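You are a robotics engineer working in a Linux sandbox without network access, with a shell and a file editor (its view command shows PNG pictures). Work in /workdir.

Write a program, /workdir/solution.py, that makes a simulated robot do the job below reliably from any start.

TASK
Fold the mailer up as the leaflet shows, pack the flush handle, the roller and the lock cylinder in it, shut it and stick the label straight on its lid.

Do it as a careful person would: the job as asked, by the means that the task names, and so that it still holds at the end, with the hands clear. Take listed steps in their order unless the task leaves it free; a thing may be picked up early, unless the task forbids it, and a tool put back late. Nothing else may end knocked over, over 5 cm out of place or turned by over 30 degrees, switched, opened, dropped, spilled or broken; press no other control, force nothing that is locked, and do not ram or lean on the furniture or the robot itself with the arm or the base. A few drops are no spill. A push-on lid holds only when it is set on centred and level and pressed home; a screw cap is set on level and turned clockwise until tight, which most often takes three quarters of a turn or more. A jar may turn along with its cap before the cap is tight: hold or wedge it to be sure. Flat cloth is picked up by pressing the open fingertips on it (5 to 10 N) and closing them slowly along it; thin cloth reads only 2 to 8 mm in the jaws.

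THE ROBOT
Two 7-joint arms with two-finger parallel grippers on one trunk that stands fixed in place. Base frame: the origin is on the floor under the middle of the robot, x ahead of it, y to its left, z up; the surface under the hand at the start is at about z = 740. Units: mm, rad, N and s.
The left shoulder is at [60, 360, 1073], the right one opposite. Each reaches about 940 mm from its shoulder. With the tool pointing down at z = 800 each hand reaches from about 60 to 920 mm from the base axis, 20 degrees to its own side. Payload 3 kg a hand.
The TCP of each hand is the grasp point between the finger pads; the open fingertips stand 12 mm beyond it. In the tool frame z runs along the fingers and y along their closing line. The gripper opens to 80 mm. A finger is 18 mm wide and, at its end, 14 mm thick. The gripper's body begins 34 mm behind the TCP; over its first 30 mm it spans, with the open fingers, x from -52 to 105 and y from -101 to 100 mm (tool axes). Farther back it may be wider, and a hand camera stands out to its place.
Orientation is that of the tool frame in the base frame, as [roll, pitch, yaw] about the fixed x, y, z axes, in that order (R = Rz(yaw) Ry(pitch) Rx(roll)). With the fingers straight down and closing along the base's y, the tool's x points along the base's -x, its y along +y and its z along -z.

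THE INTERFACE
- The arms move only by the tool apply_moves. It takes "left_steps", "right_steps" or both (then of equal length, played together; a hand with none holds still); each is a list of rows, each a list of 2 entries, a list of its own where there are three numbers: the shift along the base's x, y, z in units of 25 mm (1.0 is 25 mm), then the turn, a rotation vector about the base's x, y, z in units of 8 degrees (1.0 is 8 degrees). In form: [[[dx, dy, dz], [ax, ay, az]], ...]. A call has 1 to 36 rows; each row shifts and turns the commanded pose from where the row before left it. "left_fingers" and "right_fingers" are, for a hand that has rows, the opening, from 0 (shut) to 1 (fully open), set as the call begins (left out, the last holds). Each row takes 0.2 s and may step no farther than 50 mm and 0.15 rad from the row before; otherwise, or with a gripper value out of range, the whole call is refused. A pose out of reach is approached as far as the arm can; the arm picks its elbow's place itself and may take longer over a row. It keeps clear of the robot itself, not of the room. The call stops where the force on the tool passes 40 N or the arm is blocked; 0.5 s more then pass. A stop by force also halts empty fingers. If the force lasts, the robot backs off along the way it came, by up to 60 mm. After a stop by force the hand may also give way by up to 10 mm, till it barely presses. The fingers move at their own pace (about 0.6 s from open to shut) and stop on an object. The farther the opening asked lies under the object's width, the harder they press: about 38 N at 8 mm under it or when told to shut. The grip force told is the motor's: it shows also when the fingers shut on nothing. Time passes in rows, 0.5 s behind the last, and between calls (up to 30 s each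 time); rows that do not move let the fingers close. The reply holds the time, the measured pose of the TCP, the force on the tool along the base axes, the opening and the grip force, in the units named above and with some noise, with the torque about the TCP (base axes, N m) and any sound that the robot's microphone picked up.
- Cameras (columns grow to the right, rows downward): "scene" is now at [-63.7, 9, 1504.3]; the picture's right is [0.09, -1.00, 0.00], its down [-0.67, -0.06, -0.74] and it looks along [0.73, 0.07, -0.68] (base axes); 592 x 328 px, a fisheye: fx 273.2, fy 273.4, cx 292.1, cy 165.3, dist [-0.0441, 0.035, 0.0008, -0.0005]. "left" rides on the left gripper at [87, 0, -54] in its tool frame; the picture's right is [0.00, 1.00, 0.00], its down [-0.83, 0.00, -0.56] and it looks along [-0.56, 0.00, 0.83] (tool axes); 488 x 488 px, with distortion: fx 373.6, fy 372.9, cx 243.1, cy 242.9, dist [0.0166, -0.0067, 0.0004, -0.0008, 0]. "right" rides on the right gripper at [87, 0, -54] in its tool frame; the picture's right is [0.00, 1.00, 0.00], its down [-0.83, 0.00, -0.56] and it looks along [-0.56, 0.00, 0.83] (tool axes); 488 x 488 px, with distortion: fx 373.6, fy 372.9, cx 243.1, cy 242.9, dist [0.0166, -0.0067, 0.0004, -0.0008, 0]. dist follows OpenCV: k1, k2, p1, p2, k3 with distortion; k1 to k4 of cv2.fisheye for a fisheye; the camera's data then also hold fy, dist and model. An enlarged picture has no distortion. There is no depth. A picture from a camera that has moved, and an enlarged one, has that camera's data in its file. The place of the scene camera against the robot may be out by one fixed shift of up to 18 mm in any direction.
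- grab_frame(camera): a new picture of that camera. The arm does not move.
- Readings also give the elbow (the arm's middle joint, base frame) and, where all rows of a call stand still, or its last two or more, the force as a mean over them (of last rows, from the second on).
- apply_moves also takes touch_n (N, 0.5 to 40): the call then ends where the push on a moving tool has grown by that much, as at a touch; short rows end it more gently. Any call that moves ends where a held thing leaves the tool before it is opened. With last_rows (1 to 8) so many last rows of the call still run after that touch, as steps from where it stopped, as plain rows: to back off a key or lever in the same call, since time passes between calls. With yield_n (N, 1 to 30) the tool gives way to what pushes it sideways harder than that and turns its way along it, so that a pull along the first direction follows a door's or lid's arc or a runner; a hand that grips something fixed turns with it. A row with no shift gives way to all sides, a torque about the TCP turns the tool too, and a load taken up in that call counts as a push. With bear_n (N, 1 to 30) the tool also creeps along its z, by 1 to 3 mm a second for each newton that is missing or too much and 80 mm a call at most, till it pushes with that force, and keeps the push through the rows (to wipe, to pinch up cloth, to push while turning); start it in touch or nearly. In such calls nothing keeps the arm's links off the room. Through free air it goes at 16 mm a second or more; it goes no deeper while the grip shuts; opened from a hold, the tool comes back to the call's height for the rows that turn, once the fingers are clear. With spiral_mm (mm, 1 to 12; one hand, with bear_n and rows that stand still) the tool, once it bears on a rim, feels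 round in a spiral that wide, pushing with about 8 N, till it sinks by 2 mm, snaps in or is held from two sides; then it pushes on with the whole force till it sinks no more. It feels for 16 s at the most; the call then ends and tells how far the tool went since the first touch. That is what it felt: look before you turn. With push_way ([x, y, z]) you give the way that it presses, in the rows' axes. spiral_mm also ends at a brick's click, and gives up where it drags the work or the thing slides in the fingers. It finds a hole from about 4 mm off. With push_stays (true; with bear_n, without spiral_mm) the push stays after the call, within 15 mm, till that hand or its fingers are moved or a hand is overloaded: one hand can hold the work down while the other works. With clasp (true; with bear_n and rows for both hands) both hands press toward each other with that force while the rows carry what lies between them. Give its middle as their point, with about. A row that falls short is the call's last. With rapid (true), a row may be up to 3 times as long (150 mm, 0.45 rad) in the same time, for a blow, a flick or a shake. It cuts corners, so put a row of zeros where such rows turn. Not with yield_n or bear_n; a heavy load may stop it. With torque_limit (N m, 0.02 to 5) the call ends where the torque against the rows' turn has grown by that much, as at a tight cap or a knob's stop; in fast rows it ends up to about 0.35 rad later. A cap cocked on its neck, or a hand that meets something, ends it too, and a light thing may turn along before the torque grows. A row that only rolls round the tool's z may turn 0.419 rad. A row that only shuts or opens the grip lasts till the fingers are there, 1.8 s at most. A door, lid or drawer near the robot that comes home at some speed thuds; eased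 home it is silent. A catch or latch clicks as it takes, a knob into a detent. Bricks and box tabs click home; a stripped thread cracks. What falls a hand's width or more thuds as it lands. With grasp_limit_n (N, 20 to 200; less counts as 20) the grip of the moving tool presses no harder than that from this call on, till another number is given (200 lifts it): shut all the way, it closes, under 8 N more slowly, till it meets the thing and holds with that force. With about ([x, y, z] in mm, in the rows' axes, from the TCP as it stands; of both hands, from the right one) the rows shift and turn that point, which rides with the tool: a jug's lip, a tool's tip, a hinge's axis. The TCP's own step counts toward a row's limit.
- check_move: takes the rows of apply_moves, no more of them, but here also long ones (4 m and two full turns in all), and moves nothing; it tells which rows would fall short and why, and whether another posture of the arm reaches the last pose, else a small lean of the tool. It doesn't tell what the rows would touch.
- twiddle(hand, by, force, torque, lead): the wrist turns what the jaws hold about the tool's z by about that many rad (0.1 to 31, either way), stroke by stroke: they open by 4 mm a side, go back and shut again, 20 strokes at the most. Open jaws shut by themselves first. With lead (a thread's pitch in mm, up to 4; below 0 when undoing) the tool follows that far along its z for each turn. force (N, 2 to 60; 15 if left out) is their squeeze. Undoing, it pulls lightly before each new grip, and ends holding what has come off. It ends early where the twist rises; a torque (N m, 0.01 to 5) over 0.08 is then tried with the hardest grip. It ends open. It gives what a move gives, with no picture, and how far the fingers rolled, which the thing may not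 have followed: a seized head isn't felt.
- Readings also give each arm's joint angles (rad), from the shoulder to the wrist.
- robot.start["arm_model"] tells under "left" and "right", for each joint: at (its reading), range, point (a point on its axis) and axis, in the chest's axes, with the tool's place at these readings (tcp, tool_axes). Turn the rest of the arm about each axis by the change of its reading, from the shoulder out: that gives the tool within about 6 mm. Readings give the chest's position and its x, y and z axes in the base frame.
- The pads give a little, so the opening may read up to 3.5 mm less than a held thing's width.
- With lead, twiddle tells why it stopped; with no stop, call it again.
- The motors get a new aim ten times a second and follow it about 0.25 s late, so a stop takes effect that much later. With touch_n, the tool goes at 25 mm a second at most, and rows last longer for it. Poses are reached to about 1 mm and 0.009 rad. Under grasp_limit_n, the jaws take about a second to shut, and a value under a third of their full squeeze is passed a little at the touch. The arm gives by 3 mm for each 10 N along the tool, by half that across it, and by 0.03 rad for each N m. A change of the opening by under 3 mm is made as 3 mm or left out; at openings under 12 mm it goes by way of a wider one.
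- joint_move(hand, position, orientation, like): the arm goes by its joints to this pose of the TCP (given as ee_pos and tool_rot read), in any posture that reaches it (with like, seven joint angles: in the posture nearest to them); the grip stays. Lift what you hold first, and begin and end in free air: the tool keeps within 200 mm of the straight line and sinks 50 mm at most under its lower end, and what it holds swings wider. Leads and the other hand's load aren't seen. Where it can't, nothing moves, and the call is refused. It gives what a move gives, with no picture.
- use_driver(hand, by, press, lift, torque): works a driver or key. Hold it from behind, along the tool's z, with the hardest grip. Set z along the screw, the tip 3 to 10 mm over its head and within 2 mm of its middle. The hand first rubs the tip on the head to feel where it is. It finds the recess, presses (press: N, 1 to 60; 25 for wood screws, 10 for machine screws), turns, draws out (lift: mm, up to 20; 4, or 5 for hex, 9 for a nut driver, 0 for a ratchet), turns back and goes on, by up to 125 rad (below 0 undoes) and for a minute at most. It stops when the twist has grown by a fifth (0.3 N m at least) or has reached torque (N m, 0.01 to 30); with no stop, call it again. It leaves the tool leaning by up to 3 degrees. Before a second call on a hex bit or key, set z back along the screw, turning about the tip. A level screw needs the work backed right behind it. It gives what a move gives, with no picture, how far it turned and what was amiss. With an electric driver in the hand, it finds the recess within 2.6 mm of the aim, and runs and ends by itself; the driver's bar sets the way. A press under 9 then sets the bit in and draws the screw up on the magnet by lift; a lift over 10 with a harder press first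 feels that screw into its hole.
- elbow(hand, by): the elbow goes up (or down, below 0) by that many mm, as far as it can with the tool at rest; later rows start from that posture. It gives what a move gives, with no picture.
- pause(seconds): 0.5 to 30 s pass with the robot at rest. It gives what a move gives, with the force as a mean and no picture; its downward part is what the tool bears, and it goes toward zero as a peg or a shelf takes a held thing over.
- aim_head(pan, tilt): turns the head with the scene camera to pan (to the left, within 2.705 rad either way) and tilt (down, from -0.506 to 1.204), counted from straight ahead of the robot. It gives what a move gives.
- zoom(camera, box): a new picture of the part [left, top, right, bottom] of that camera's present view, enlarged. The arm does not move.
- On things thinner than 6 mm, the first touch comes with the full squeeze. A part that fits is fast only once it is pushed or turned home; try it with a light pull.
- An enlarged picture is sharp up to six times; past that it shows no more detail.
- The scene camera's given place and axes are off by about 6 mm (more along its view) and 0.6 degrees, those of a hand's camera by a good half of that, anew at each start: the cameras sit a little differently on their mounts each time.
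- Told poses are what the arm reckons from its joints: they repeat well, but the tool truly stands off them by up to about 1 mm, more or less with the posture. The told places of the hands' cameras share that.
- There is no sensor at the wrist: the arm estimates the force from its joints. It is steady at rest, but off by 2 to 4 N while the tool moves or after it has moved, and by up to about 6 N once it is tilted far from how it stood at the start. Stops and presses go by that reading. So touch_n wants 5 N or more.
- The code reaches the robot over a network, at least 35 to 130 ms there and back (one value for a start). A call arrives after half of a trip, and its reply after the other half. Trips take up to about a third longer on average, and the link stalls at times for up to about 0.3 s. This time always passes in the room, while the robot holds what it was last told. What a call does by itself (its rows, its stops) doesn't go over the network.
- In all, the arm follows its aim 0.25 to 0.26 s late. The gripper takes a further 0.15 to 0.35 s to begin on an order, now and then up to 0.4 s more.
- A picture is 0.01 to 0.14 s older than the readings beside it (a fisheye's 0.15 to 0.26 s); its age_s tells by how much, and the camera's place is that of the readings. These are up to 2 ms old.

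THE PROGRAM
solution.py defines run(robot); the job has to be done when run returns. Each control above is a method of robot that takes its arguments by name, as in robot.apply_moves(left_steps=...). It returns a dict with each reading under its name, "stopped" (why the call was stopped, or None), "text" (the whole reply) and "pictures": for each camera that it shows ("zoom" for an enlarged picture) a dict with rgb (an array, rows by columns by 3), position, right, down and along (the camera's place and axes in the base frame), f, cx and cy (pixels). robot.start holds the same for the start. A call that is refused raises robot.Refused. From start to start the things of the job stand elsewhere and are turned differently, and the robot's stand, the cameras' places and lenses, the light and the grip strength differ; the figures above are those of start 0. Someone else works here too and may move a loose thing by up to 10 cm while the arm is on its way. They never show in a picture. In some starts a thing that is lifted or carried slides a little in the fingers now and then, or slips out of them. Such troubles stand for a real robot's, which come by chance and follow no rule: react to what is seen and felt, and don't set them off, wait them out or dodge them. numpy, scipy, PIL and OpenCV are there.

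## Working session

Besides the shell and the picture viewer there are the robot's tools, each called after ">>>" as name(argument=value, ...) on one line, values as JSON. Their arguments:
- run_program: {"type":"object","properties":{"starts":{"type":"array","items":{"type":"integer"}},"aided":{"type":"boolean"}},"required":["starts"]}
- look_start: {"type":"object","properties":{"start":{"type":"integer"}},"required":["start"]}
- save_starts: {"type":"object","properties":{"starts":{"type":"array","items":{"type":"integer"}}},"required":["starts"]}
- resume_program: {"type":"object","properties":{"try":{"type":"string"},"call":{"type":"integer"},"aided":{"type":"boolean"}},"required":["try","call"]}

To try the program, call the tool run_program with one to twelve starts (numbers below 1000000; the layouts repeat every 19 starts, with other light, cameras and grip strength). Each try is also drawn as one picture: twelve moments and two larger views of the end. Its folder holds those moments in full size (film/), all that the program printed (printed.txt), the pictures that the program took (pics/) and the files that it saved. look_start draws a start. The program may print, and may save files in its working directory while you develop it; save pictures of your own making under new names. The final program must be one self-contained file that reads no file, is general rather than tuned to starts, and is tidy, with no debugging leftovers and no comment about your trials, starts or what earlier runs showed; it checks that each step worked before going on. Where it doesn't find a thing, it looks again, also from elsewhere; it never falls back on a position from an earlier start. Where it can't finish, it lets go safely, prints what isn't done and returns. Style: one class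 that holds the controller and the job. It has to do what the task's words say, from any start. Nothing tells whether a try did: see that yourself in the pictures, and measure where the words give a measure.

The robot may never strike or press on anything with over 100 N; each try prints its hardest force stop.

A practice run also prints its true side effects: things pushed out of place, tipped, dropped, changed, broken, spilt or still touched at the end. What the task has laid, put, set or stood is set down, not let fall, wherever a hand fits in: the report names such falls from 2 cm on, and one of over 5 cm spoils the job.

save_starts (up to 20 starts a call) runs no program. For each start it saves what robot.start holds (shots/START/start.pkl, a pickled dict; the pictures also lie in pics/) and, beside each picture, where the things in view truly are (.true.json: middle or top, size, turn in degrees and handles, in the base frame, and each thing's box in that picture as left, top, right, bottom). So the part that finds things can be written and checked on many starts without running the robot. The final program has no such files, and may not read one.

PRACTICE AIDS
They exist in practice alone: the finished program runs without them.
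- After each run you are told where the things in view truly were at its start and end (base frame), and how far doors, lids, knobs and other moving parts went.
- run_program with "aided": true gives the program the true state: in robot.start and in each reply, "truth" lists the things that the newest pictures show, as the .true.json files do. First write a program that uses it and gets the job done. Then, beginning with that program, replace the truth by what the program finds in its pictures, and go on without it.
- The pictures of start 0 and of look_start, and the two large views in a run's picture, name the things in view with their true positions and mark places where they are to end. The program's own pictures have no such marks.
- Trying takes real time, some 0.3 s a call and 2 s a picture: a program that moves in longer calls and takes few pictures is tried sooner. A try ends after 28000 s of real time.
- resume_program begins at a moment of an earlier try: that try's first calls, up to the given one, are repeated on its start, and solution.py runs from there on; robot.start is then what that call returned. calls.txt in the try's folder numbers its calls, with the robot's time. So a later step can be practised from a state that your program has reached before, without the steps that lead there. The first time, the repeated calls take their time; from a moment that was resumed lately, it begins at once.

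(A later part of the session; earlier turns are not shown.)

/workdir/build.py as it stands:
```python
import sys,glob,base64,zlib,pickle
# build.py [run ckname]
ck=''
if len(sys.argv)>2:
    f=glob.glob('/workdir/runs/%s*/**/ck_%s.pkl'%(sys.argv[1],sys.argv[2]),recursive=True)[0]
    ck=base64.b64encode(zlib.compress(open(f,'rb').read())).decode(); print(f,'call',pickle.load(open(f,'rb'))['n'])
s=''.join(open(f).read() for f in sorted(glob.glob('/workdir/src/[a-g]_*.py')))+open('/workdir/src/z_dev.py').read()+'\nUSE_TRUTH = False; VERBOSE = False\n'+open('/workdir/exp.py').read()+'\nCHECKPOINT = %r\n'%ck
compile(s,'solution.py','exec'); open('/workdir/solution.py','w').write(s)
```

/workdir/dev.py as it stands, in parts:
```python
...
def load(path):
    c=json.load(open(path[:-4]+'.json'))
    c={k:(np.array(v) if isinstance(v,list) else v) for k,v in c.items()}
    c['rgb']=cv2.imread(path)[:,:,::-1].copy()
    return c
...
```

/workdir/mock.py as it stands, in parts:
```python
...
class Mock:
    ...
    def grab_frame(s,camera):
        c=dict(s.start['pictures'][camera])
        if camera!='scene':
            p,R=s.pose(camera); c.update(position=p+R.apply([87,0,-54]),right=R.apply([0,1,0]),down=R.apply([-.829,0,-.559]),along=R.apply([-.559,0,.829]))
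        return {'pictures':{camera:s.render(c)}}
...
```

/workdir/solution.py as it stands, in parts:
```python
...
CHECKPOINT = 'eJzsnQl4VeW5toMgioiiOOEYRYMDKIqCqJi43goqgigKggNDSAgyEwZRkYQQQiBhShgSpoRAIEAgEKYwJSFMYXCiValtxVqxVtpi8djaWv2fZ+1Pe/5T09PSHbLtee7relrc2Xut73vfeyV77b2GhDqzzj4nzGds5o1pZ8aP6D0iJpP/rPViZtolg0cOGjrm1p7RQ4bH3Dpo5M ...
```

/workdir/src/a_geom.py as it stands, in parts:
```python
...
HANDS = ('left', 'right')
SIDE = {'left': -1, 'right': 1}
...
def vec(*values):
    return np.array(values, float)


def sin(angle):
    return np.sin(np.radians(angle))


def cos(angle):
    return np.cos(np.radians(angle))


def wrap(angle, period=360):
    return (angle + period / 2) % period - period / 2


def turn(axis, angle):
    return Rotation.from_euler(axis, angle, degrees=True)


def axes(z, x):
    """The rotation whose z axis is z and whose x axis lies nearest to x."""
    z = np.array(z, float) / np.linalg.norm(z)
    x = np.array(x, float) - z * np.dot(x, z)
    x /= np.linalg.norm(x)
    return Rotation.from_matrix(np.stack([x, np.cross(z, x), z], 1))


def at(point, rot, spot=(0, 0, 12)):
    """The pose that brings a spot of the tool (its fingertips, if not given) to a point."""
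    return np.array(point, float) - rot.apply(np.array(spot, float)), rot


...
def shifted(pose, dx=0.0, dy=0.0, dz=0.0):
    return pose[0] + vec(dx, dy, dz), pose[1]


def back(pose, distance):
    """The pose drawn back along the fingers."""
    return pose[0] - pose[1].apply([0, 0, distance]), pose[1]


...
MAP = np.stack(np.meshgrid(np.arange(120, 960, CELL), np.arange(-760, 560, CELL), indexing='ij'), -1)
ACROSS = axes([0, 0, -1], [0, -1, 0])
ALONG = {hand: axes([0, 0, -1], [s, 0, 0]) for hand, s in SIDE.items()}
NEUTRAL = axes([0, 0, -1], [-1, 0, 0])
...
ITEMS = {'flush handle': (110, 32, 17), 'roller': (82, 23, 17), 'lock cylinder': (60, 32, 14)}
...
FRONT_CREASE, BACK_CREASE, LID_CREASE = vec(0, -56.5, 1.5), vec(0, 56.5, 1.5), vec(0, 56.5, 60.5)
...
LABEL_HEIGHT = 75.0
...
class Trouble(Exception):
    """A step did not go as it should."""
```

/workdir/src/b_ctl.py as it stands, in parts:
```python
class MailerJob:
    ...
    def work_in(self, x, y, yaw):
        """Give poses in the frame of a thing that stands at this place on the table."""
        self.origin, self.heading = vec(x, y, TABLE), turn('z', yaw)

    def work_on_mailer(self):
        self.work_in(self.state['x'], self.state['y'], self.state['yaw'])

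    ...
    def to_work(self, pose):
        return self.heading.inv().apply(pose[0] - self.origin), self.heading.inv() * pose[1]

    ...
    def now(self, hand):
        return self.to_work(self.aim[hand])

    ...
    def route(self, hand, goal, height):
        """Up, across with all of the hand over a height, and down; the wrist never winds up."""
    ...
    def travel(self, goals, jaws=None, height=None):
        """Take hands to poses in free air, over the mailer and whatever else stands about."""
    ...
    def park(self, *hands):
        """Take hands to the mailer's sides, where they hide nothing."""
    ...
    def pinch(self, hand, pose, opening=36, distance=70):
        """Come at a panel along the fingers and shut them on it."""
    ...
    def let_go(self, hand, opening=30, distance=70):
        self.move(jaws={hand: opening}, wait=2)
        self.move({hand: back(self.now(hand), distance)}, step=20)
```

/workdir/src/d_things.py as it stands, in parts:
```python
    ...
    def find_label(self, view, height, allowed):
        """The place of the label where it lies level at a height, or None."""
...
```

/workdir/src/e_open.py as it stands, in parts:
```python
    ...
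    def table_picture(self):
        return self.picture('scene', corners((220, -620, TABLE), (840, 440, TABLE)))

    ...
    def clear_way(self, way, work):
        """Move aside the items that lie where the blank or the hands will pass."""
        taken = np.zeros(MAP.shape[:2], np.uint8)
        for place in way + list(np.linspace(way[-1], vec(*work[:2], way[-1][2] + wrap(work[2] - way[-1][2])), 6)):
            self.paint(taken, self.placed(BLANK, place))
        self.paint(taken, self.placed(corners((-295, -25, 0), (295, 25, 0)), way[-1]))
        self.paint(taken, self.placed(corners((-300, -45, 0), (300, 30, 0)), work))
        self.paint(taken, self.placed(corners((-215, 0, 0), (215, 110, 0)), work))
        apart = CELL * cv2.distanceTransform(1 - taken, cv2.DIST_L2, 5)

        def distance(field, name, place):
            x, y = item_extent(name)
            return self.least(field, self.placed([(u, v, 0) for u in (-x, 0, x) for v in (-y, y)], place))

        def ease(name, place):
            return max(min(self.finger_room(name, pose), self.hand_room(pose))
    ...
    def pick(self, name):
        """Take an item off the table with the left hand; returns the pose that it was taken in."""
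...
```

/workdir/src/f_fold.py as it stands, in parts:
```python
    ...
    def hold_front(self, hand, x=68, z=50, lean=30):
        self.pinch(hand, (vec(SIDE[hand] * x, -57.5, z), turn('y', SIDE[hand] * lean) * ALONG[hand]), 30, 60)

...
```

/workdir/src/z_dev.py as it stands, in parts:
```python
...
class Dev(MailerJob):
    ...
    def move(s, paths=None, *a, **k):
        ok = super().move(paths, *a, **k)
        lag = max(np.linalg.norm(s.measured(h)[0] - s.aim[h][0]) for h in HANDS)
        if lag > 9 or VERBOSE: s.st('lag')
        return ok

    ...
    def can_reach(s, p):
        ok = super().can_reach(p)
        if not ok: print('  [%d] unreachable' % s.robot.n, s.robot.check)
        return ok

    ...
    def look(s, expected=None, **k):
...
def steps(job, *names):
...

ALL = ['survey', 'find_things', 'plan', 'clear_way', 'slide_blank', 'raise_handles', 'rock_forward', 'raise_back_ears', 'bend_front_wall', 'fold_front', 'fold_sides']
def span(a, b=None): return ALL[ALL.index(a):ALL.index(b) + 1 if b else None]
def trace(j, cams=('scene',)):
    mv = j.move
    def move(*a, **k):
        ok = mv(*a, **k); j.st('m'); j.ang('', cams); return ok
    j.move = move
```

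```bash
cd /workdir && for r in 064 065 066 067 069 070; do echo "=== $r"; awk '/^def script|^def main|^def job/{p=1} p' runs/${r}_start10/solution.py | tail -45; done | cut -c1-260 | head -150; cat runs/066_start10/printed.txt | cut -c1-220 | tail -40; cat runs/067_start10/printed.txt | cut -c1-220 | tail -30
```

```text
=== 064
def main(b):
    b.o = V(493, -66, 740); b.M = E('z', -92)
    b.go(left=(V(-140, -8, 150), E('y', -20)*RX)); b.go(left=(V(-140, 20, 260), E('y', -20)*RY('left', -1)))
    fold_tuck(b, 'left')
    lam = b.T['mailer lid']['now']
    b.go(left=up(b.now('left'), 10, (-120, 0, 0)))
    fold_wing(b, 'left', lam)
=== 065
def main(b):
    b.o = V(493, -66, 740); b.M = E('z', -92)
    b.T.update({'roller': dict(centre=[372, 156], yaw=122), 'lock cylinder': dict(centre=[467, 181], yaw=-46), 'flush handle': dict(centre=[750, 133], yaw=94)})
    let_go(b, 'right', 24, 70); b.go(right=park('right'), left=up(b.now('left'), 60, (-60, 0, 0)))
    pick(b, 'roller'); place(b, at((54, 4, 19), RX), 38)
    pick(b, 'lock cylinder', True, tip=4); place(b, at((0, -28, 19), RX), 68)
    pick(b, 'flush handle', g=20); place(b, at((-48, 7, 26), E('x', 13)*RY('left', -1)), 38)
    b.ang('packed', ('left',))
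    for n in ('roller', 'lock cylinder', 'flush handle'): print(n, b.M.inv().apply(V(*b.T[n]['centre'])-b.o), b.T[n].get('yaw'), b.T[n].get('tilt'))
=== 066
def main(b):
    b.o = V(493, -66, 740); b.M = E('z', -92)
    b.T.update({'roller': dict(centre=[372, 156], yaw=122), 'lock cylinder': dict(centre=[467, 181], yaw=-46), 'flush handle': dict(centre=[750, 133], yaw=94)})
    let_go(b, 'right', 24, 70); b.go(right=park('right'), left=up(b.now('left'), 60, (-60, 0, 0)))
    pick(b, 'roller'); place(b, at((54, 4, 19), RX), 34)
    pick(b, 'lock cylinder', True, tip=4); place(b, at((0, -28, 19), RX), 68)
    pick(b, 'flush handle', g=20); place(b, at((-48, 7, 26), E('x', 13)*RY('left', -1)), 38)
    b.ang('packed', ('left', 'scene'))
    for n in ('roller', 'lock cylinder', 'flush handle'): print(n, b.M.inv().apply(V(*b.T[n]['centre'])-b.o), b.T[n].get('yaw'), b.T[n].get('tilt'))
    b.frame(False); lam = b.T['mailer lid']['now']
    G = front_hold('left', 45, 52, 0)
    b.go(left=back(G, 75), w={'left': 24}); b.go(left=G, step=20); b.go(hold=2, w={'left': 0})
    fold_wing(b, 'right', lam)
    b.go(right=up(b.now('right'), 100))
    raise_lid(b, 'right', lam)
    let_go(b, 'left', 24, 70); b.go(left=[up(b.now('left'), 0, (0, -40, 0)), (V(-260, -20, 120), E('z', -90)*RY('left', 1)*E('y', 0))][:1]+[(V(-230, -20, 110), RY('left', -1))])
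    b.frame(); 
    shut(b, 'right', b.T['mailer lid']['now'], b.T['mailer tuck flap']['now'])
=== 067
def main(b):
    b.o = V(496, -66, 740); b.M = E('z', -92); h = 'right'; C = ('scene', 'left'); b.strict = False
    def P(l, d=55, w=80, pitch=0):
        R = pitched(h, pitch); f = R.apply([0, 1, 0])[1] < 0
        return at(lid_pt(l, d, -1.5, 20), R, (0, -w/2 if f else w/2, 12))
    p = b.now(h); print(p[0], P(67, 55, 58.5, 18)[0])
    b.go(right=[P(68, 55, 80, 12), P(69, 55, 80, 0)], w={h: 80}, hold=2); b.st('open'); b.ang('open', C)
    for l in (75, 82, 88):
        b.go(right=P(l), step=4, hold=1); b.st('l', heard(b.r)); b.ang('l', C)
    b.go(right=[up(P(91), -1)], step=3, hold=3); b.st('91', heard(b.r)); b.ang('91', C)
    b.go(right=up(b.now(h), 60), step=10); b.ang('free', C)
    b.go(right=park(h)); b.robot.pause(seconds=20); b.ang('later', C)
=== 069
def main(b):
    b.o = V(656, -441, 740); b.M = E('z', -95); h = 'right'; b.strict = False
    R = pitched(h, 90-38)
    G = at((0, -34, 75), R)
    b.go(right=up(back(G, 50), 80), w={h: 36}); b.go(right=back(G, 50)); b.go(right=G, step=10, hold=1); b.ang('open', ('right',))
    b.go(hold=4, w={h: 0}); b.st('pinch'); b.ang('pinch', ('right',)); lab(b)
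    for dy, dz in ((1, 12), (6, 30), (18, 55), (30, 90), (30, 140)):
        b.go(right=up(G, dz, (0, dy, 0)), step=6, hold=1); b.st('up'); b.ang('up', ('right',)); lab(b)
    b.o = V(489, -64, 740); b.M = E('z', -92)
    b.go(right=at((20, -32, 160), R), left=cam_pose((20, 0, 130), (1, 0, -0.35), 270, (0, -1, 0))); b.ang('over', ('left', 'scene', 'right')); lab(b)
=== 070
def main(b):
    b.o = V(489, -64, 740); b.M = E('z', -92); h = 'right'; b.strict = False
    R = pitched(h, 90-38); C = ('left',)
    def P(hh): return at((20, 46-80+0.41*hh, 60.5+hh), R)
    b.go(right=P(62), left=cam_pose((20, 0, 75), (1, 0, -0.4), 250, (0, -1, 0)))
    for hh in (52, 35, 22, 13):
        b.go(right=P(hh), step=5, hold=1); b.st('h'); b.ang('h', C); lab(b)
    b.go(right=at((20, -28.7, 73.5), R, (0, 8*np.sign(R.apply([0,1,0])[2])*-1, 12)), w={h: 16}, hold=3); b.ang('open', C); lab(b)
    b.go(right=up(b.now(h), 0, (0, -12, 0)), step=3, hold=1); b.st('b'); b.ang('b', C); lab(b)
    b.go(right=up(b.now(h), 0, (0, -25, 0)), step=5, hold=1); b.st('b'); b.ang('b', C); lab(b)
    b.go(right=back(b.now(h), 50)); b.ang('b', C); lab(b)
place l p[54.  4. 30.] e[-0.1  0.2 -0.6] F[-0.2 -1.5 -0.2] o22.6 | r p[260. -20. 190.] e[ 0.1 -0.1  0.4] F[-0.1 -0.8  0.6] o23.9  

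place l p[ -0. -28.  31.] e[-0.1  0.3  0.5] F[-1.2  0.9  3.8] o59.8 | r p[260. -20. 190.] e[-0.   0.1  0.2] F[ 1.1 -0.6  0. ] o23.9  

place l p[-50.   5.  39.] e[-1.5  0.8  1.3] F[-1.6 -0.6  7.2] o31.6 | r p[260. -20. 190.] e[-0.3  0.1  0.4] F[ 1.3 -0.4  0.9] o23.9  

  [35] packed: Lwing=88 tuck=67 lid=-55 Ltop=89 Rtop=87 Louter=90 Lfe=90 back=90 front=90 @[0. 0. 1.] yaw+0.0 tilt0
roller [53.   1.8 11. ] 180.0 0
lock cylinder [  0.9 -27.   10. ] -92.0 8
flush handle [-29.3   7.   11. ] 88.0 0
under l p[-45. -58.  50.] e[-0.3 -0.3 -1.6] F[-1.1 -2.   0.3] o2.8 | r p[156. 113.  86.] e[-0.3 -0.  -0.1] F[-0.8  0.4  0.1] o0.0  
w l p[-46. -58.  51.] e[-1.2 -0.  -1.1] F[-4.  -0.8  2.2] o2.8 | r p[149.  93. 114.] e[ 1.8 -0.   0. ] F[ 2.3  1.9 -2.2] o0.0  
  [41] w: Rwing=20 Rbe=90 Router=90 Rinner=93 @[-2.  -0.1  3. ] yaw+1.0 tilt1
w l p[-46. -58.  50.] e[-1.2 -0.  -1.6] F[-3.7 -0.1  1.9] o2.8 | r p[118.  85. 127.] e[1.1 0.  0.1] F[1.4 1.7 0.5] o0.0  
  [43] w: Rwing=81 @[-3.  -0.1  2. ] yaw+2.0 tilt0
w l p[-46. -58.  50.] e[-1.  -0.5 -1.6] F[-4.1 -0.9  1.7] o2.8 | r p[ 62.  81. 127.] e[ 0.1 -0.6  0.5] F[0.5 2.  2. ] o0.0  
  [45] w: Rwing=148 lid=-54 @[-2.  -1.1  1. ] yaw+1.0 tilt0
  [50] rest: Rwing=88 Rfe=90 @[ 0.1 -2.   1. ] yaw+0.0 tilt0
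behind l p[-46. -58.  50.] e[-0.6 -0.8 -1.6] F[-1.3 -1.5  0.3] o2.8 | r p[ 46. 169. 106.] e[ 0.2 -0.1 -0.4] F[-0.6  1.   1.3] o0.0  
up l p[-46. -59.  50.] e[-0.7 -1.  -1.6] F[-1.9 -3.3 -1.4] o2.8 | r p[ 48.  68. 165.] e[ 0.6  0.7 -0.3] F[-0.1  3.4 -0.4] o0.0  
  [56] up: tuck=59 lid=1 @[ 0.1 -3.   2. ] yaw+0.0 tilt0
  [59] rest: lid=-14 @[ 0.1 -3.   1. ] yaw+0.0 tilt0
  [63] frame: lid=-16 Lwing=86 @[ 0.1 -3.   1. ] yaw+0.0 tilt0
grip l p[-231.  -17.  109.] e[-0.9 -0.1 -1.1] F[ 0.  -0.6  0.9] o23.6 | r p[ 21.  33. 144.] e[ 0.9 -0.1  0.3] F[ 0.  -0.6  2. ] o66.0  
  [68] grip: tuck=100 lid=12 @[0. 0. 1.] yaw+0.0 tilt0
30 l p[-231.  -17.  109.] e[-0.8 -0.1 -1.1] F[ 0.3 -1.4  1.1] o23.6 | r p[ 21.   8. 130.] e[ 1.1 -0.6  0.2] F[-1.8 -1.6  1.2] o66.0  
  [71] 30:  @[-0.  1.  1.] yaw+0.0 tilt0
50 l p[-231.  -17.  109.] e[-0.9 -0.2 -1.1] F[ 0.  -0.7  2.1] o23.6 | r p[ 21. -13. 110.] e[ 1.  -0.4  0.9] F[-0.   0.1  1.8] o66.0  
  [74] 50: lid=49 Lwing=88 @[-0.  1.  1.] yaw+0.0 tilt0
sq l p[-231.  -17.  109.] e[-0.9 -0.2 -1.1] F[-0.2 -0.6  2.1] o23.6 | r p[ 21. -10. 108.] e[ 0.8 -0.1  0.5] F[ 1.  -2.1  3.1] o59.5  
  [77] sq: tuck=107 @[-0.1  4.   1. ] yaw+0.0 tilt0
60 l p[-231.  -17.  109.] e[-0.9 -0.1 -1.1] F[-0.2 -0.7  2. ] o23.6 | r p[ 20. -17.  96.] e[0.1 0.1 1. ] F[0.9 1.3 2.5] o59.5  
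  [80] 60: tuck=104 lid=60 @[-1.2  6.   1. ] yaw+0.0 tilt0
67 l p[-231.  -17.  109.] e[-0.9 -0.1 -1. ] F[-0.5 -0.   1.6] o23.6 | r p[ 21. -21.  87.] e[0.6 0.3 0.6] F[ 2.2 -0.7  4.4] o58.9  
  [83] 67: lid=67 @[-0.2  6.   1. ] yaw+0.0 tilt0
[ 20.7 -26.7  86.7] [ 20.  -25.1  85.7]
open l p[-231.  -23.  109.] e[-0.   0.1 -0.1] F[ 0.3 -0.6  1.4] o23.6 | r p[ 20. -35.  92.] e[ 0.2 -0.4 -1.2] F[ 0.7  0.1 -1.7] o79.7  
  [3] open: tuck=103 lid=69 front=90 Router=90 Lwing=88 Ltop=88 Louter=90 @[-0.8 -7.   1. ] yaw+0.0 tilt0
l l p[-231.  -23.  109.] e[ 0.   0.  -0.1] F[ 0.3 -0.5  1.4] o23.6 | r p[ 20. -36.  89.] e[0.1 0.7 1.1] F[1.7 0.2 2.8] o79.7  
  [6] l:  @[-0.8 -7.   1. ] yaw+0.0 tilt0
l l p[-231.  -23.  109.] e[ 0.   0.  -0.1] F[ 0.3 -0.6  1.4] o23.6 | r p[ 20. -38.  82.] e[0.2 0.2 0.7] F[ 1.5 -1.   4.1] o79.7  
  [9] l: lid=79 tuck=99 @[-0.8 -7.   1. ] yaw+0.0 tilt0
l l p[-231.  -23.  109.] e[0. 0. 0.] F[ 0.3 -0.5  1.4] o23.6 | r p[ 20. -38.  77.] e[-0.1  0.1  1. ] F[1.1 0.7 4.7] o79.7  
  [12] l: lid=85 tuck=94 @[-0.8 -7.   1. ] yaw+0.0 tilt0
91 l p[-231.  -23.  109.] e[ 0.   0.  -0.1] F[ 0.3 -0.5  1.3] o23.6 | r p[ 20. -39.  73.] e[ 0.2 -0.   1.2] F[ 0.2 -0.4  3.8] o79.7  
  [15] 91: lid=90 tuck=89 @[-0.8 -7.   1. ] yaw+0.0 tilt0
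  [18] free: Rtop=86 @[-0.8 -7.   1. ] yaw+0.0 tilt0
  [21] later:  @[-0.8 -7.   1. ] yaw+0.0 tilt0
```

View /workdir/runs/081_start8/film.png

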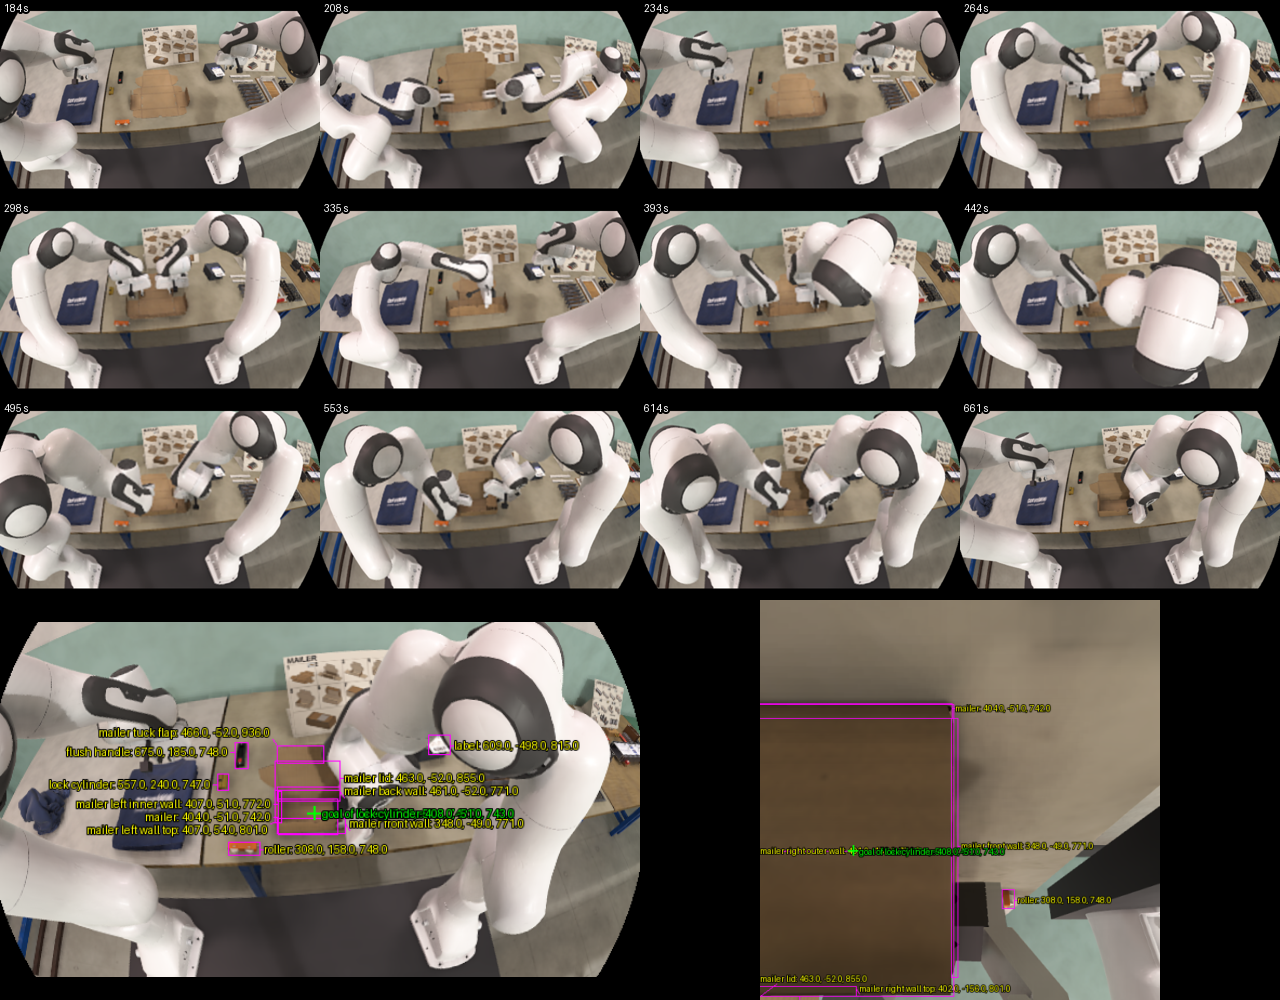

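```bash
cd /workdir && ls runs/066_start10/pics | head -40; grep -n "grab_frame" runs/066_start10/calls.txt | tail -32 | head -8; python3 -c "
import json,glob
for s in (8,):
    for t in json.load(open(glob.glob('shots/%d/pics/*scene.true.json'%s)[0])):
        print(t) if t['name'] in ('roller','lock cylinder','flush handle','mailer','label') else None
"
```

```text
293_scene.json
293_scene.png
329_left.json
329_left.png
330_scene.json
330_scene.png
336_scene.json
336_scene.png
338_scene.json
338_scene.png
340_scene.json
340_scene.png
345_scene.json
345_scene.png
351_scene.json
351_scene.png
354_scene.json
354_scene.png
358_scene.json
358_scene.png
362_scene.json
362_scene.png
363_left.json
363_left.png
365_scene.json
365_scene.png
366_left.json
366_left.png
368_scene.json
368_scene.png
369_left.json
369_left.png
371_scene.json
371_scene.png
372_left.json
372_left.png
374_scene.json
374_scene.png
375_left.json
375_left.png
215:215 397.6 s grab_frame
217:217 399.1 s grab_frame
218:218 399.1 s grab_frame
220:220 401.1 s grab_frame
221:221 401.2 s grab_frame
227:227 417.0 s grab_frame
228:228 417.1 s grab_frame
232:232 424.3 s grab_frameTraceback (most recent call last):
  File "<string>", line 5, in <module>
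    print(t) if t['name'] in ('roller','lock cylinder','flush handle','mailer','label') else None
                ~^^^^^^^^
TypeError: string indices must be integers, not 'str'
```

View /workdir/runs/066_start10/pics/329_left.png

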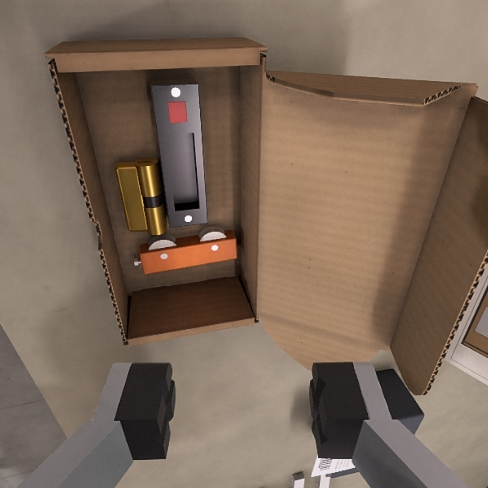

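```bash
cd /workdir && python3 -c "
import json,glob
d=json.load(open(glob.glob('shots/8/pics/*scene.true.json')[0])); print(d.keys())
for k,v in d.items():
    if isinstance(v,list):
        for t in v:
            if isinstance(t,dict) and t['name'] in ('roller','lock cylinder','flush handle','mailer','label'): print(t)
"; ls runs/07[2-7]*/pics | grep left | head -30; cat mont.py
```

```text
dict_keys(['time_s', 'things'])
{'name': 'mailer', 'centre': [393.0, -132.0, 741.0], 'size': [216.0, 113.0, 3.0], 'yaw': -101.0, 'tilt': 0, 'foot_top_z': [740.0, 743.0], 'box': [260, 165, 330, 196]}
{'name': 'flush handle', 'centre': [630.0, 128.0, 748.0], 'size': [110.0, 32.0, 17.0], 'yaw': -118.0, 'tilt': 0, 'foot_top_z': [740.0, 757.0], 'box': [196, 132, 227, 148]}
{'name': 'roller', 'centre': [360.0, 135.0, 748.0], 'size': [90.0, 31.0, 17.0], 'yaw': 61.0, 'tilt': 0, 'foot_top_z': [740.0, 757.0], 'box': [199, 196, 226, 213]}
{'name': 'lock cylinder', 'centre': [544.0, 58.0, 747.0], 'size': [60.0, 32.0, 17.0], 'yaw': -77.0, 'tilt': 8, 'foot_top_z': [737.0, 758.0], 'box': [222, 147, 241, 160]}
{'name': 'label', 'centre': [609.0, -498.0, 815.0], 'size': [76.0, 90.0, 0.0], 'yaw': -80.0, 'tilt': 0, 'foot_top_z': [814.0, 816.0], 'box': [362, 96, 389, 116]}
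000_left.json
000_left.png
000_left.json
000_left.png
000_left.json
000_left.png
005_left.json
005_left.png
008_left.json
008_left.png
025_left.json
025_left.png
027_left.json
027_left.png
038_left.json
038_left.png
043_left.json
043_left.png
045_left.json
045_left.png
056_left.json
056_left.png
000_left.json
000_left.png
005_left.json
005_left.png
008_left.json
008_left.png
024_left.json
024_left.png
import cv2, numpy as np, sys
def mont(files, out, cols=3, scale=1.0, rot=False):
    a=[cv2.imread(f) for f in files]
    if rot: a=[cv2.rotate(x,cv2.ROTATE_180) for x in a]
    a=[cv2.resize(x,None,fx=scale,fy=scale,interpolation=cv2.INTER_AREA if scale<1 else cv2.INTER_CUBIC) for x in a]
    for x,f in zip(a,files): cv2.putText(x,f.split('/')[-1][:-4],(3,14),cv2.FONT_HERSHEY_SIMPLEX,0.5,(0,255,255),1)
    h=max(x.shape[0] for x in a); w=max(x.shape[1] for x in a)
    a=[np.pad(x,((0,h-x.shape[0]),(0,w-x.shape[1]),(0,0))) for x in a]
    while len(a)%cols: a.append(a[0]*0)
    cv2.imwrite(out,np.vstack([np.hstack(a[i:i+cols]) for i in range(0,len(a),cols)]))
if __name__=='__main__':
    mont(sys.argv[4:],sys.argv[1],int(sys.argv[2]),abs(float(sys.argv[3])),float(sys.argv[3])<0)
```

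```bash
cd /workdir && cat > src/g_finish.py <<'EOF'

    # ---- the lid's flaps

    @staticmethod
    def on_lid(lid, pose):
        """A pose given in the lid's frame: from its crease, y runs along it and z inward."""
        rot = turn('x', 90 + lid)
        return LID_CREASE + rot.apply(pose[0]), rot * pose[1]

    def lid_angle(self):
        return self.state['lid'] + self.state['back'] - 90

    def fold_tuck(self):
        """Bend the tuck flap inward and the lid back, so that the hand stays nearly upright."""
        def pose(lid, tuck):
            along, side = vec(0, cos(tuck), sin(tuck)), vec(-1, 0, 0)
            rot = axes(-cos(20) * along - sin(20) * side, cos(20) * side - sin(20) * along)
            return self.on_lid(lid, (vec(-35, 109.5, 0) + 36 * along, rot))

        start, bent, rest = (self.lid_angle(), self.state['tuck']), (-92, 115), (-54, 68)
        self.pinch('left', pose(*start), 40, 50)
        self.move({'left': [pose(*angles) for angles in np.linspace(start, bent, 13)[1:]]}, wait=50)
        self.move({'left': [pose(*angles) for angles in np.linspace(bent, rest, 5)[1:]]}, wait=1)
        self.let_go('left', 30, 60)
        self.state.update(lid=rest[0], tuck=rest[1])
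        self.park('left')
        self.look({'lid': rest[0], 'tuck': rest[1]})

    def fold_wing(self, hand):
        """Sweep a wing of the lid inward with the shut fingertips."""
        s, lid = SIDE[hand], self.lid_angle()
        rot = turn('z', s * 10) * turn('y', s * 45) * ACROSS

        def pose(angle, radius=40):
            corner = np.interp(angle, (120, 145), (14, -14))
            point = (s * (97 + radius * cos(angle) + 1.5 * sin(angle)), 58, radius * sin(angle) - 1.5 * cos(angle))
            return self.on_lid(lid, at(point, rot, (0, s * corner, 12)))

        self.travel({hand: back(pose(-12, 70), 60)}, {hand: 0})
        self.move({hand: [back(pose(-12, 70), 10), pose(-12, 42)]}, step=20)
        self.move({hand: [pose(angle) for angle in np.linspace(0, 154, 18)]}, step=8, wait=50)
        self.move({hand: [pose(angle) for angle in np.linspace(154, 75, 6)[1:]]})
        self.move({hand: back(self.now(hand), 70)})
        self.park(hand)
        self.look({f'{hand} wing': 90})

    def fold_flaps(self):
        self.fold_tuck()
        self.fold_wing('left')
        self.let_go('right', 24)
        self.park('right')
        self.look()
        self.hold_front('left', 45, 52, 0)
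        self.fold_wing('right')
        self.let_go('left', 24)
        self.park('left')

    # ---- packing

    def pack(self, name):
        point, rot, opening, nudge = {
            'flush handle': ((-53, 10, 27), turn('x', 13) * ALONG['left'], 38, 0),
            'roller': ((60, 0, 19), ACROSS, 34, 9),
            'lock cylinder': ((-20, -25, 19), ACROSS, 68, 0)}[name]
        self.look()
        taken = self.pick(name)
        x, y, _ = taken[0]
        level = self.route('left', at((-230, -45, 35), rot), 0)[2][1]
        ways = [([shifted(taken, dz=30)], 15),
                ([at((min(x, -230), y, 35), taken[1]), at((-230, (y - 45) / 2, 35), level), at((-230, -45, 35), rot),
                  at((-195, -45, 85), rot), at((point[0], -20, 85), rot), at((*point[:2], 75), rot)], 25),
                ([at(point, rot), shifted(at(point, rot), dy=nudge)], 8)]
        for path, step in ways:
            self.move({'left': path}, step=step, spin=0.1)
        self.move(jaws={'left': opening}, wait=3)
        self.move({'left': at((point[0], -10, 85), rot)}, step=15)
        self.move({'left': [at((point[0], -45, 120), rot), at((-200, -45, 120), rot)]})
        del self.items[name]
        self.park('left')

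    def pack_items(self):
        for name in ITEMS:
            self.pack(name)

    # ---- shutting

    def raise_lid(self):
        """Push the lid upright from behind while the left hand holds the tray."""
        rot = turn('x', -30) * turn('y', 12) * ALONG['right']

        def pose(lid, gap=0):
            deep = np.interp(lid, (-36, -28), (8, 0))
            point, _ = self.on_lid(lid, (vec(45, 101.5 + deep, -1.5 - gap), rot))
            return at(point, rot, (0, 14, 12 - deep))

        self.look()
        start = self.lid_angle()
        self.hold_front('left', 45, 52, 0)
        self.travel({'right': back(pose(start, 14), 70)}, {'right': 0})
        self.move({'right': pose(start, 14)}, step=20)
        self.move({'right': [pose(lid) for lid in np.linspace(start, 5, 12)]}, step=10, wait=40)
        self.move({'right': [pose(lid) for lid in np.linspace(5, -27, 4)[1:]]})
        self.move({'right': back(self.now('right'), 70)})
        self.let_go('left', 24)
        self.move({'left': shifted(self.now('left'), -180, -20)})
        self.state['lid'] = -15
        self.park(*HANDS)
        self.look({'lid': -15, 'tuck': 60})

    def straddle(self, lid, tuck, opening):
        """The right hand astride the lid's far crease: one fingertip on the tuck, one on the lid."""
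        point = vec(20, 109.5 + 36 * cos(tuck) + 1.5 * sin(tuck), 36 * sin(tuck) - 1.5 * cos(tuck))
        rot = turn('x', max(lid - np.degrees(np.arccos((point[2] + 1.5) / opening)), -40)) * ALONG['right']
        return at(self.on_lid(lid, (point, rot))[0], rot, (0, opening / 2, 12))

    def shut_lid(self):
        """Overbend the tuck, lead it in behind the front wall, and press the lid home."""
        start = vec(self.lid_angle(), self.state['tuck'] - 10)

        def pressing(lid, pitch=0, dz=0):
            rot = turn('x', pitch) * ALONG['right']
            return shifted(at(self.on_lid(lid, (vec(20, 55, -1.5), rot))[0], rot, (0, -40, 12)), dz=dz)

        self.travel({'right': back(self.straddle(*start, 66), 60)}, {'right': 66})
        self.move({'right': self.straddle(*start, 66)}, step=20)
        self.move({'right': [self.straddle(*angles, 66) for angles in np.linspace(start, (12, 100), 7)]}, step=8)
        for tuck, opening in ((110, 58), (120, 48), (130, 39), (140, 30), (150, 22)):
            self.move({'right': self.straddle(12, tuck, opening)}, {'right': opening}, step=5, wait=1)
        self.move(wait=75)
        for tuck, opening in ((135, 35), (122, 47), (112, 58)):
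            self.move({'right': self.straddle(12, tuck, opening)}, {'right': opening}, step=5, wait=1)
        for a, b in ((12, 50), (50, 60), (60, 67)):
            self.move({'right': [self.straddle(lid, 112, 58) for lid in np.linspace(a, b, 5)[1:]]}, step=8)
        self.move({'right': [pressing(68, 12), pressing(69)]}, {'right': 80}, wait=2)
        self.move({'right': [pressing(75), pressing(82), pressing(88), pressing(91, dz=-1)]}, step=4, wait=5)
        self.move({'right': shifted(self.now('right'), dz=60)}, step=10)
        self.state.update(lid=90, tuck=90)
        self.park('right')
        self.look({'lid': 90})

    # ---- the label

    @staticmethod
    def slanted(rise, swing):
        """A hand that comes from the front, rise above the level and swung round to the right."""
        toward, right = vec(0, -cos(rise), sin(rise)), vec(1, 0, 0)
        return axes(-cos(swing) * toward - sin(swing) * right, sin(swing) * toward - cos(swing) * right)

    def peel_label(self, ways=None):
        self.label = self.find_label(self.table_picture(), LABEL_HEIGHT, np.ones(MAP.shape[:2]))
        self.work_in(*self.label)
        for rise, swing in ways or ((38, 0), (38, 25), (48, 0), (48, 25), (48, 45), (58, 0), (58, 45)):
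            pose = at((0, -22.5 - 11 * cos(rise), LABEL_HEIGHT + 11 * sin(rise)), self.slanted(rise, swing))
            peel = [shifted(pose, 0, dy, dz) for dy, dz in ((1, 12), (6, 30), (18, 55), (30, 90), (30, 140))]
            if self.can_reach({'right': self.route('right', back(pose, 50), 100) + [pose] + peel}):
                break
        else:
            raise Trouble('the label is out of reach')
        self.travel({'right': back(pose, 50)}, {'right': 46})
        self.move({'right': pose}, step=10, wait=1)
        self.move(jaws={'right': 0}, wait=4)
        self.move({'right': peel}, step=6)
        self.memo = swing
        return swing

    def lay_label(self, swing, rise=52):
        self.work_on_mailer()
        rot = self.slanted(rise, swing)

        def pose(height, opening=0):
            return at((10, -35.8 + 0.33 * height, 60.5 + height), rot, (0, opening / 2 * np.sign(rot.apply([0, -1, 0])[2]), 12))

        self.move({'right': self.route('right', pose(110), 120)}, step=25, spin=0.1)
        self.move({'right': pose(75)}, step=10, wait=5)
        for height in (62, 45, 30, 18):
            self.move({'right': pose(height)}, step=5, wait=1)
        self.move({'right': pose(18, 16)}, {'right': 16}, wait=3)
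        self.move({'right': shifted(self.now('right'), dy=-14)}, step=3)
        self.move({'right': shifted(self.now('right'), dy=-25)}, step=5)
        self.move({'right': back(self.now('right'), 50)})
        self.park('right')

    def stick_label(self):
        self.lay_label(self.peel_label())
EOF
sed -i "s/'fold_front', 'fold_sides'\]/'fold_front', 'fold_sides', 'fold_flaps', 'pack_items', 'raise_lid', 'shut_lid', 'stick_label']/" src/z_dev.py
sed -i 's/corners((-215, 0, 0), (215, 110, 0))/corners((-215, 0, 0), (215, 190, 0))/' src/e_open.py
cat mock.py | head -60; cat exp.py | head -20
python3 - <<'EOF'
import sys; sys.path.insert(0,'/workdir')
exec(open('/workdir/src/a_geom.py').read())
print(ALONG['right'].apply([0,1,0]), (turn('x',-30)*turn('y',12)*ALONG['right']).apply([0,1,0]))
EOF
```

```text
# kinematic mock that only catches code errors: python3 mock.py
import os,pickle,json,sys
os.makedirs('/tmp/mock',exist_ok=True); os.chdir('/tmp/mock')
exec(open('/workdir/solution.py').read())
class Mock:
    class Refused(Exception): pass
    def __init__(s):
        s.start=pickle.load(open('/workdir/shots/8/start.pkl','rb')); s.r={k:v for k,v in s.start.items() if k not in('pictures','truth')}; s.r.update(stopped=None,text='heard: click')
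        s.job=None; s.things={'flush handle':vec(630,128,62),'roller':vec(360,135,61),'lock cylinder':vec(544,58,-77)}; s.label=vec(609,-498,-80)
    def pose(s,h): return np.array(s.r[h+'_ee_pos']),Rotation.from_euler('xyz',s.r[h+'_tool_rot'])
    def apply_moves(s,**k):
        for h in HANDS:
            p,R=s.pose(h)
            assert len(k.get(h+'_steps',[]))<=36
            for d,a in k.get(h+'_steps',[]):
                assert np.linalg.norm(d)<=2.001 and np.linalg.norm(a)*8<=8.6,(d,a)
                p=p+25*np.array(d); R=Rotation.from_rotvec(8*np.array(a),degrees=True)*R
            s.r[h+'_ee_pos']=p; s.r[h+'_tool_rot']=R.as_euler('xyz')
            if h+'_fingers' in k:
                assert 0<=k[h+'_fingers']<=1
                f=[x for x in traceback.extract_stack() if x.name=='pick']
                s.r[h+'_opening']=max(80*k[h+'_fingers'],GRIPS[sys._getframe(0).f_back and s.name()][0] if f else 2.5)
        return dict(s.r)
    def name(s):
        f=sys._getframe()
        while f.f_code.co_name!='pick': f=f.f_back
        return f.f_locals['name']
    def aim_head(s,**k): return dict(s.r)
    pause=joint_move=elbow=aim_head
    def check_move(s,**k): return {'text':''}
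    def render(s,c):
        f=sys._getframe()
        while not isinstance(f.f_locals.get('self'),MailerJob): f=f.f_back
        j=f.f_locals['self']; c={**c,'axes':np.stack([c['right'],c['down'],c['along']],1)}; im=np.full(c['rgb'].shape,60,np.uint8)
        def poly(P,col):
            p,d=project(c,P)
            if d.min()>5: cv2.fillConvexPoly(im,cv2.convexHull(np.round(np.clip(p,-1e4,1e4)*16).astype(np.int32)),col,cv2.LINE_AA,4)
        for x in range(270,950,40):
            for y in range(-800,280,40): poly(corners((x,y,740),(x+41,y+41,740)),(160,147,125))
        st=dict(j.state) if hasattr(j,'views') or 'work' in j.__dict__ else {**j.state,'x':393,'y':-132,'yaw':-101}
        F=panel_frames(st)
        for n in PANELS: poly(panel_points(F,n,PANELS[n][3],1),(176,143,106))
        for n,col in zip(ITEMS,((30,30,30),(225,110,45),(200,160,50))):
            x,y,z=ITEMS[n]; poly(j.placed(corners((-x/2,-y/2,0),(x/2,y/2,z)),j.items.get(n,s.things[n])),col)
        poly(j.placed(corners((-60,-21,0),(60,97,74)),s.label),(50,52,58)); poly(j.placed(corners((-38,-45,75),(38,45,75)),s.label),(235,230,230)); poly(j.placed(corners((-38,31,75),(38,45,75)),s.label),(60,60,150))
        c['rgb']=im; return c
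    def grab_frame(s,camera):
        c=dict(s.start['pictures'][camera])
        if camera!='scene':
            p,R=s.pose(camera); c.update(position=p+R.apply([87,0,-54]),right=R.apply([0,1,0]),down=R.apply([-.829,0,-.559]),along=R.apply([-.559,0,.829]))
        return {'pictures':{camera:s.render(c)}}
    def zoom(s,camera,box):
        c=dict(s.start['pictures'][camera]); c.pop('dist'); c.pop('model'); c.pop('fy')
        b=(np.array(box).reshape(2,2)-(c['cx'],c['cy']))/c['f']; t=np.tan(np.linalg.norm(b,axis=1))/np.linalg.norm(b,axis=1); b=b*t[:,None]
        f=592/(b[1]-b[0]).max(); m=b.mean(0); c.update(f=f,cx=296-f*m[0],cy=296-f*m[1],rgb=np.zeros((592,592,3),np.uint8))
        return {'pictures':{'zoom':s.render(c)}}
run(Mock())
L=[(359, -407, -96.0), (480, -371, -82.0), (644, -455, -88.0), (354, -407, -86.0), (499, -428, -59.0), (473, -422, -61.0), (478, -473, -118.0), (602, -318, -97.0), (609, -498, -80.0), (399, -534, -117.0), (656, -441, -95.0), (414, -530, -71.0), (429, -385, -90.0), (405, -416, -93.0), (406, -482, -69.0), (575, -399, -109.0), (405, -501, -73.0), (481, -429, -72.0), (619, -436, -55.0)]
def script(j):
    j.let_go('right', 24, 70); j.park(*HANDS)
    for h in HANDS: j.straighten(h)
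    def rot(beta, t):
        u = vec(0, -cos(t), sin(t)); e = vec(1 if beta >= 0 else -1, 0, 0); b = abs(beta)
        return axes(-(cos(b) * u + sin(b) * e), -cos(b) * e + sin(b) * u)
    for k, lab in enumerate(L):
        j.work_in(*lab); out = []
        for t in (38, 58):
            for h, betas in (('right', (45, 25, -1, -25, -45)), ('left', (-25, -45))):
                o = ''
                for b in betas:
                    G = at((0, -22.5 - 11 * cos(t), 75 + 11 * sin(t)), rot(b, t))
                    o += '#' if MailerJob.can_reach(j, {h: j.route(h, back(G, 40), 100) + [G, shifted(G, 0, 30, 90)]}) else '.'
                out.append(o)
        print(k, lab, ' '.join(out))
    for x in (405, 450, 510):
      for y in (-120, -40, 40):
        j.work_in(x, y, -90); out = []
[ 0. -1.  0.] [ 6.93889390e-18 -8.66025404e-01  5.00000000e-01]
```

```bash
cd /workdir && cat > exp.py <<'EOF'
USE_TRUTH = True
def where(j):
    j.robot.grab_frame(camera='scene')
    for n in ITEMS:
        t = j.robot.truth[n]; print('   ', n, j.to_work((vec(*t['centre']), NEUTRAL))[0], wrap(t['yaw'] - j.state['yaw']), t['tilt'])
def script(j):
    steps(j, 'fold_flaps', 'pack_items'); j.look(); where(j)
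    steps(j, 'raise_lid')
    trace(j)
    steps(j, 'shut_lid'); where(j)
EOF
python3 build.py 081 end && python3 mock.py | tail -5
```

```text
/workdir/runs/081_start8/ck_end.pkl call 305
fold_flaps @305 t=0
  [306] heard: click
TROUBLE a hand fell short of its way travel:364 < pinch:388 < fold_tuck:1332 < fold_flaps:1359 < script:1638
  [306] end l p[185. 271. 324.] e[237. 206.  71.] F[0. 0. 0.] o40.0 | r p[272. 119. 321.] e[204.9 174.3 271.3] F[0. 0. 0.] o80.1
  q [[0.28, 0.4, 0.12, 1.62, -0.05, 1.12, 0.42], [0.01, -0.26, 0.06, 2.38, 0.02, 1.02, 0.06]]Traceback (most recent call last):
  File "<string>", line 1600, in run
  File "<string>", line 1638, in script
  File "<string>", line 1614, in steps
  File "<string>", line 1359, in fold_flaps
  File "<string>", line 1332, in fold_tuck
  File "<string>", line 388, in pinch
  File "<string>", line 364, in travel
  File "<string>", line 1537, in move
  File "<string>", line 323, in move
Trouble: a hand fell short of its way

During handling of the above exception, another exception occurred:

Traceback (most recent call last):
  File "/workdir/mock.py", line 57, in <module>
    run(Mock())
    ~~~^^^^^^^^
  File "<string>", line 1603, in run
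  File "<string>", line 1562, in ang
  File "<string>", line 1509, in call
  File "/workdir/mock.py", line 51, in grab_frame
    return {'pictures':{camera:s.render(c)}}
                               ~~~~~~~~^^^
  File "/workdir/mock.py", line 33, in render
    while not isinstance(f.f_locals.get('self'),MailerJob): f=f.f_back
                         ^^^^^^^^^^
AttributeError: 'NoneType' object has no attribute 'f_locals'
```

```bash
cd /workdir && python3 - <<'EOF'
s=open('mock.py').read()
s=s.replace("        s.job=None;","        if CHECKPOINT:\n            d=pickle.loads(zlib.decompress(base64.b64decode(CHECKPOINT)))\n            for h in HANDS: s.r[h+'_ee_pos']=d['aim'][h][0]; s.r[h+'_tool_rot']=d['aim'][h][1].as_euler('xyz')\n            s.start={**s.start,**s.r}\n        s.job=None;")
s=s.replace("""        while not isinstance(f.f_locals.get('self'),MailerJob): f=f.f_back
        j=f.f_locals['self'];""","""        while not any(isinstance(v,MailerJob) for v in f.f_locals.values()): f=f.f_back
        j=[v for v in f.f_locals.values() if isinstance(v,MailerJob)][0];""")
open('mock.py','w').write(s)
EOF
sed -i 's/t = j.robot.truth\[n\]; print/t = j.robot.truth.get(n); t and print/' exp.py; python3 build.py 081 end && python3 mock.py | tail -5
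```

```text
/workdir/runs/081_start8/ck_end.pkl call 305
  [448] heard: click
  [448] m l p[-396.   38.  230.] e[0. 0. 0.] F[0. 0. 0.] o24.0 | r p[401.   7. 230.] e[0. 0. 0.] F[0. 0. 0.] o80.0
  [449]  true:  None None 
  [450] look [459.1 -25.9 -87.4] lid=88 tuck=90
end @450 t=0
```

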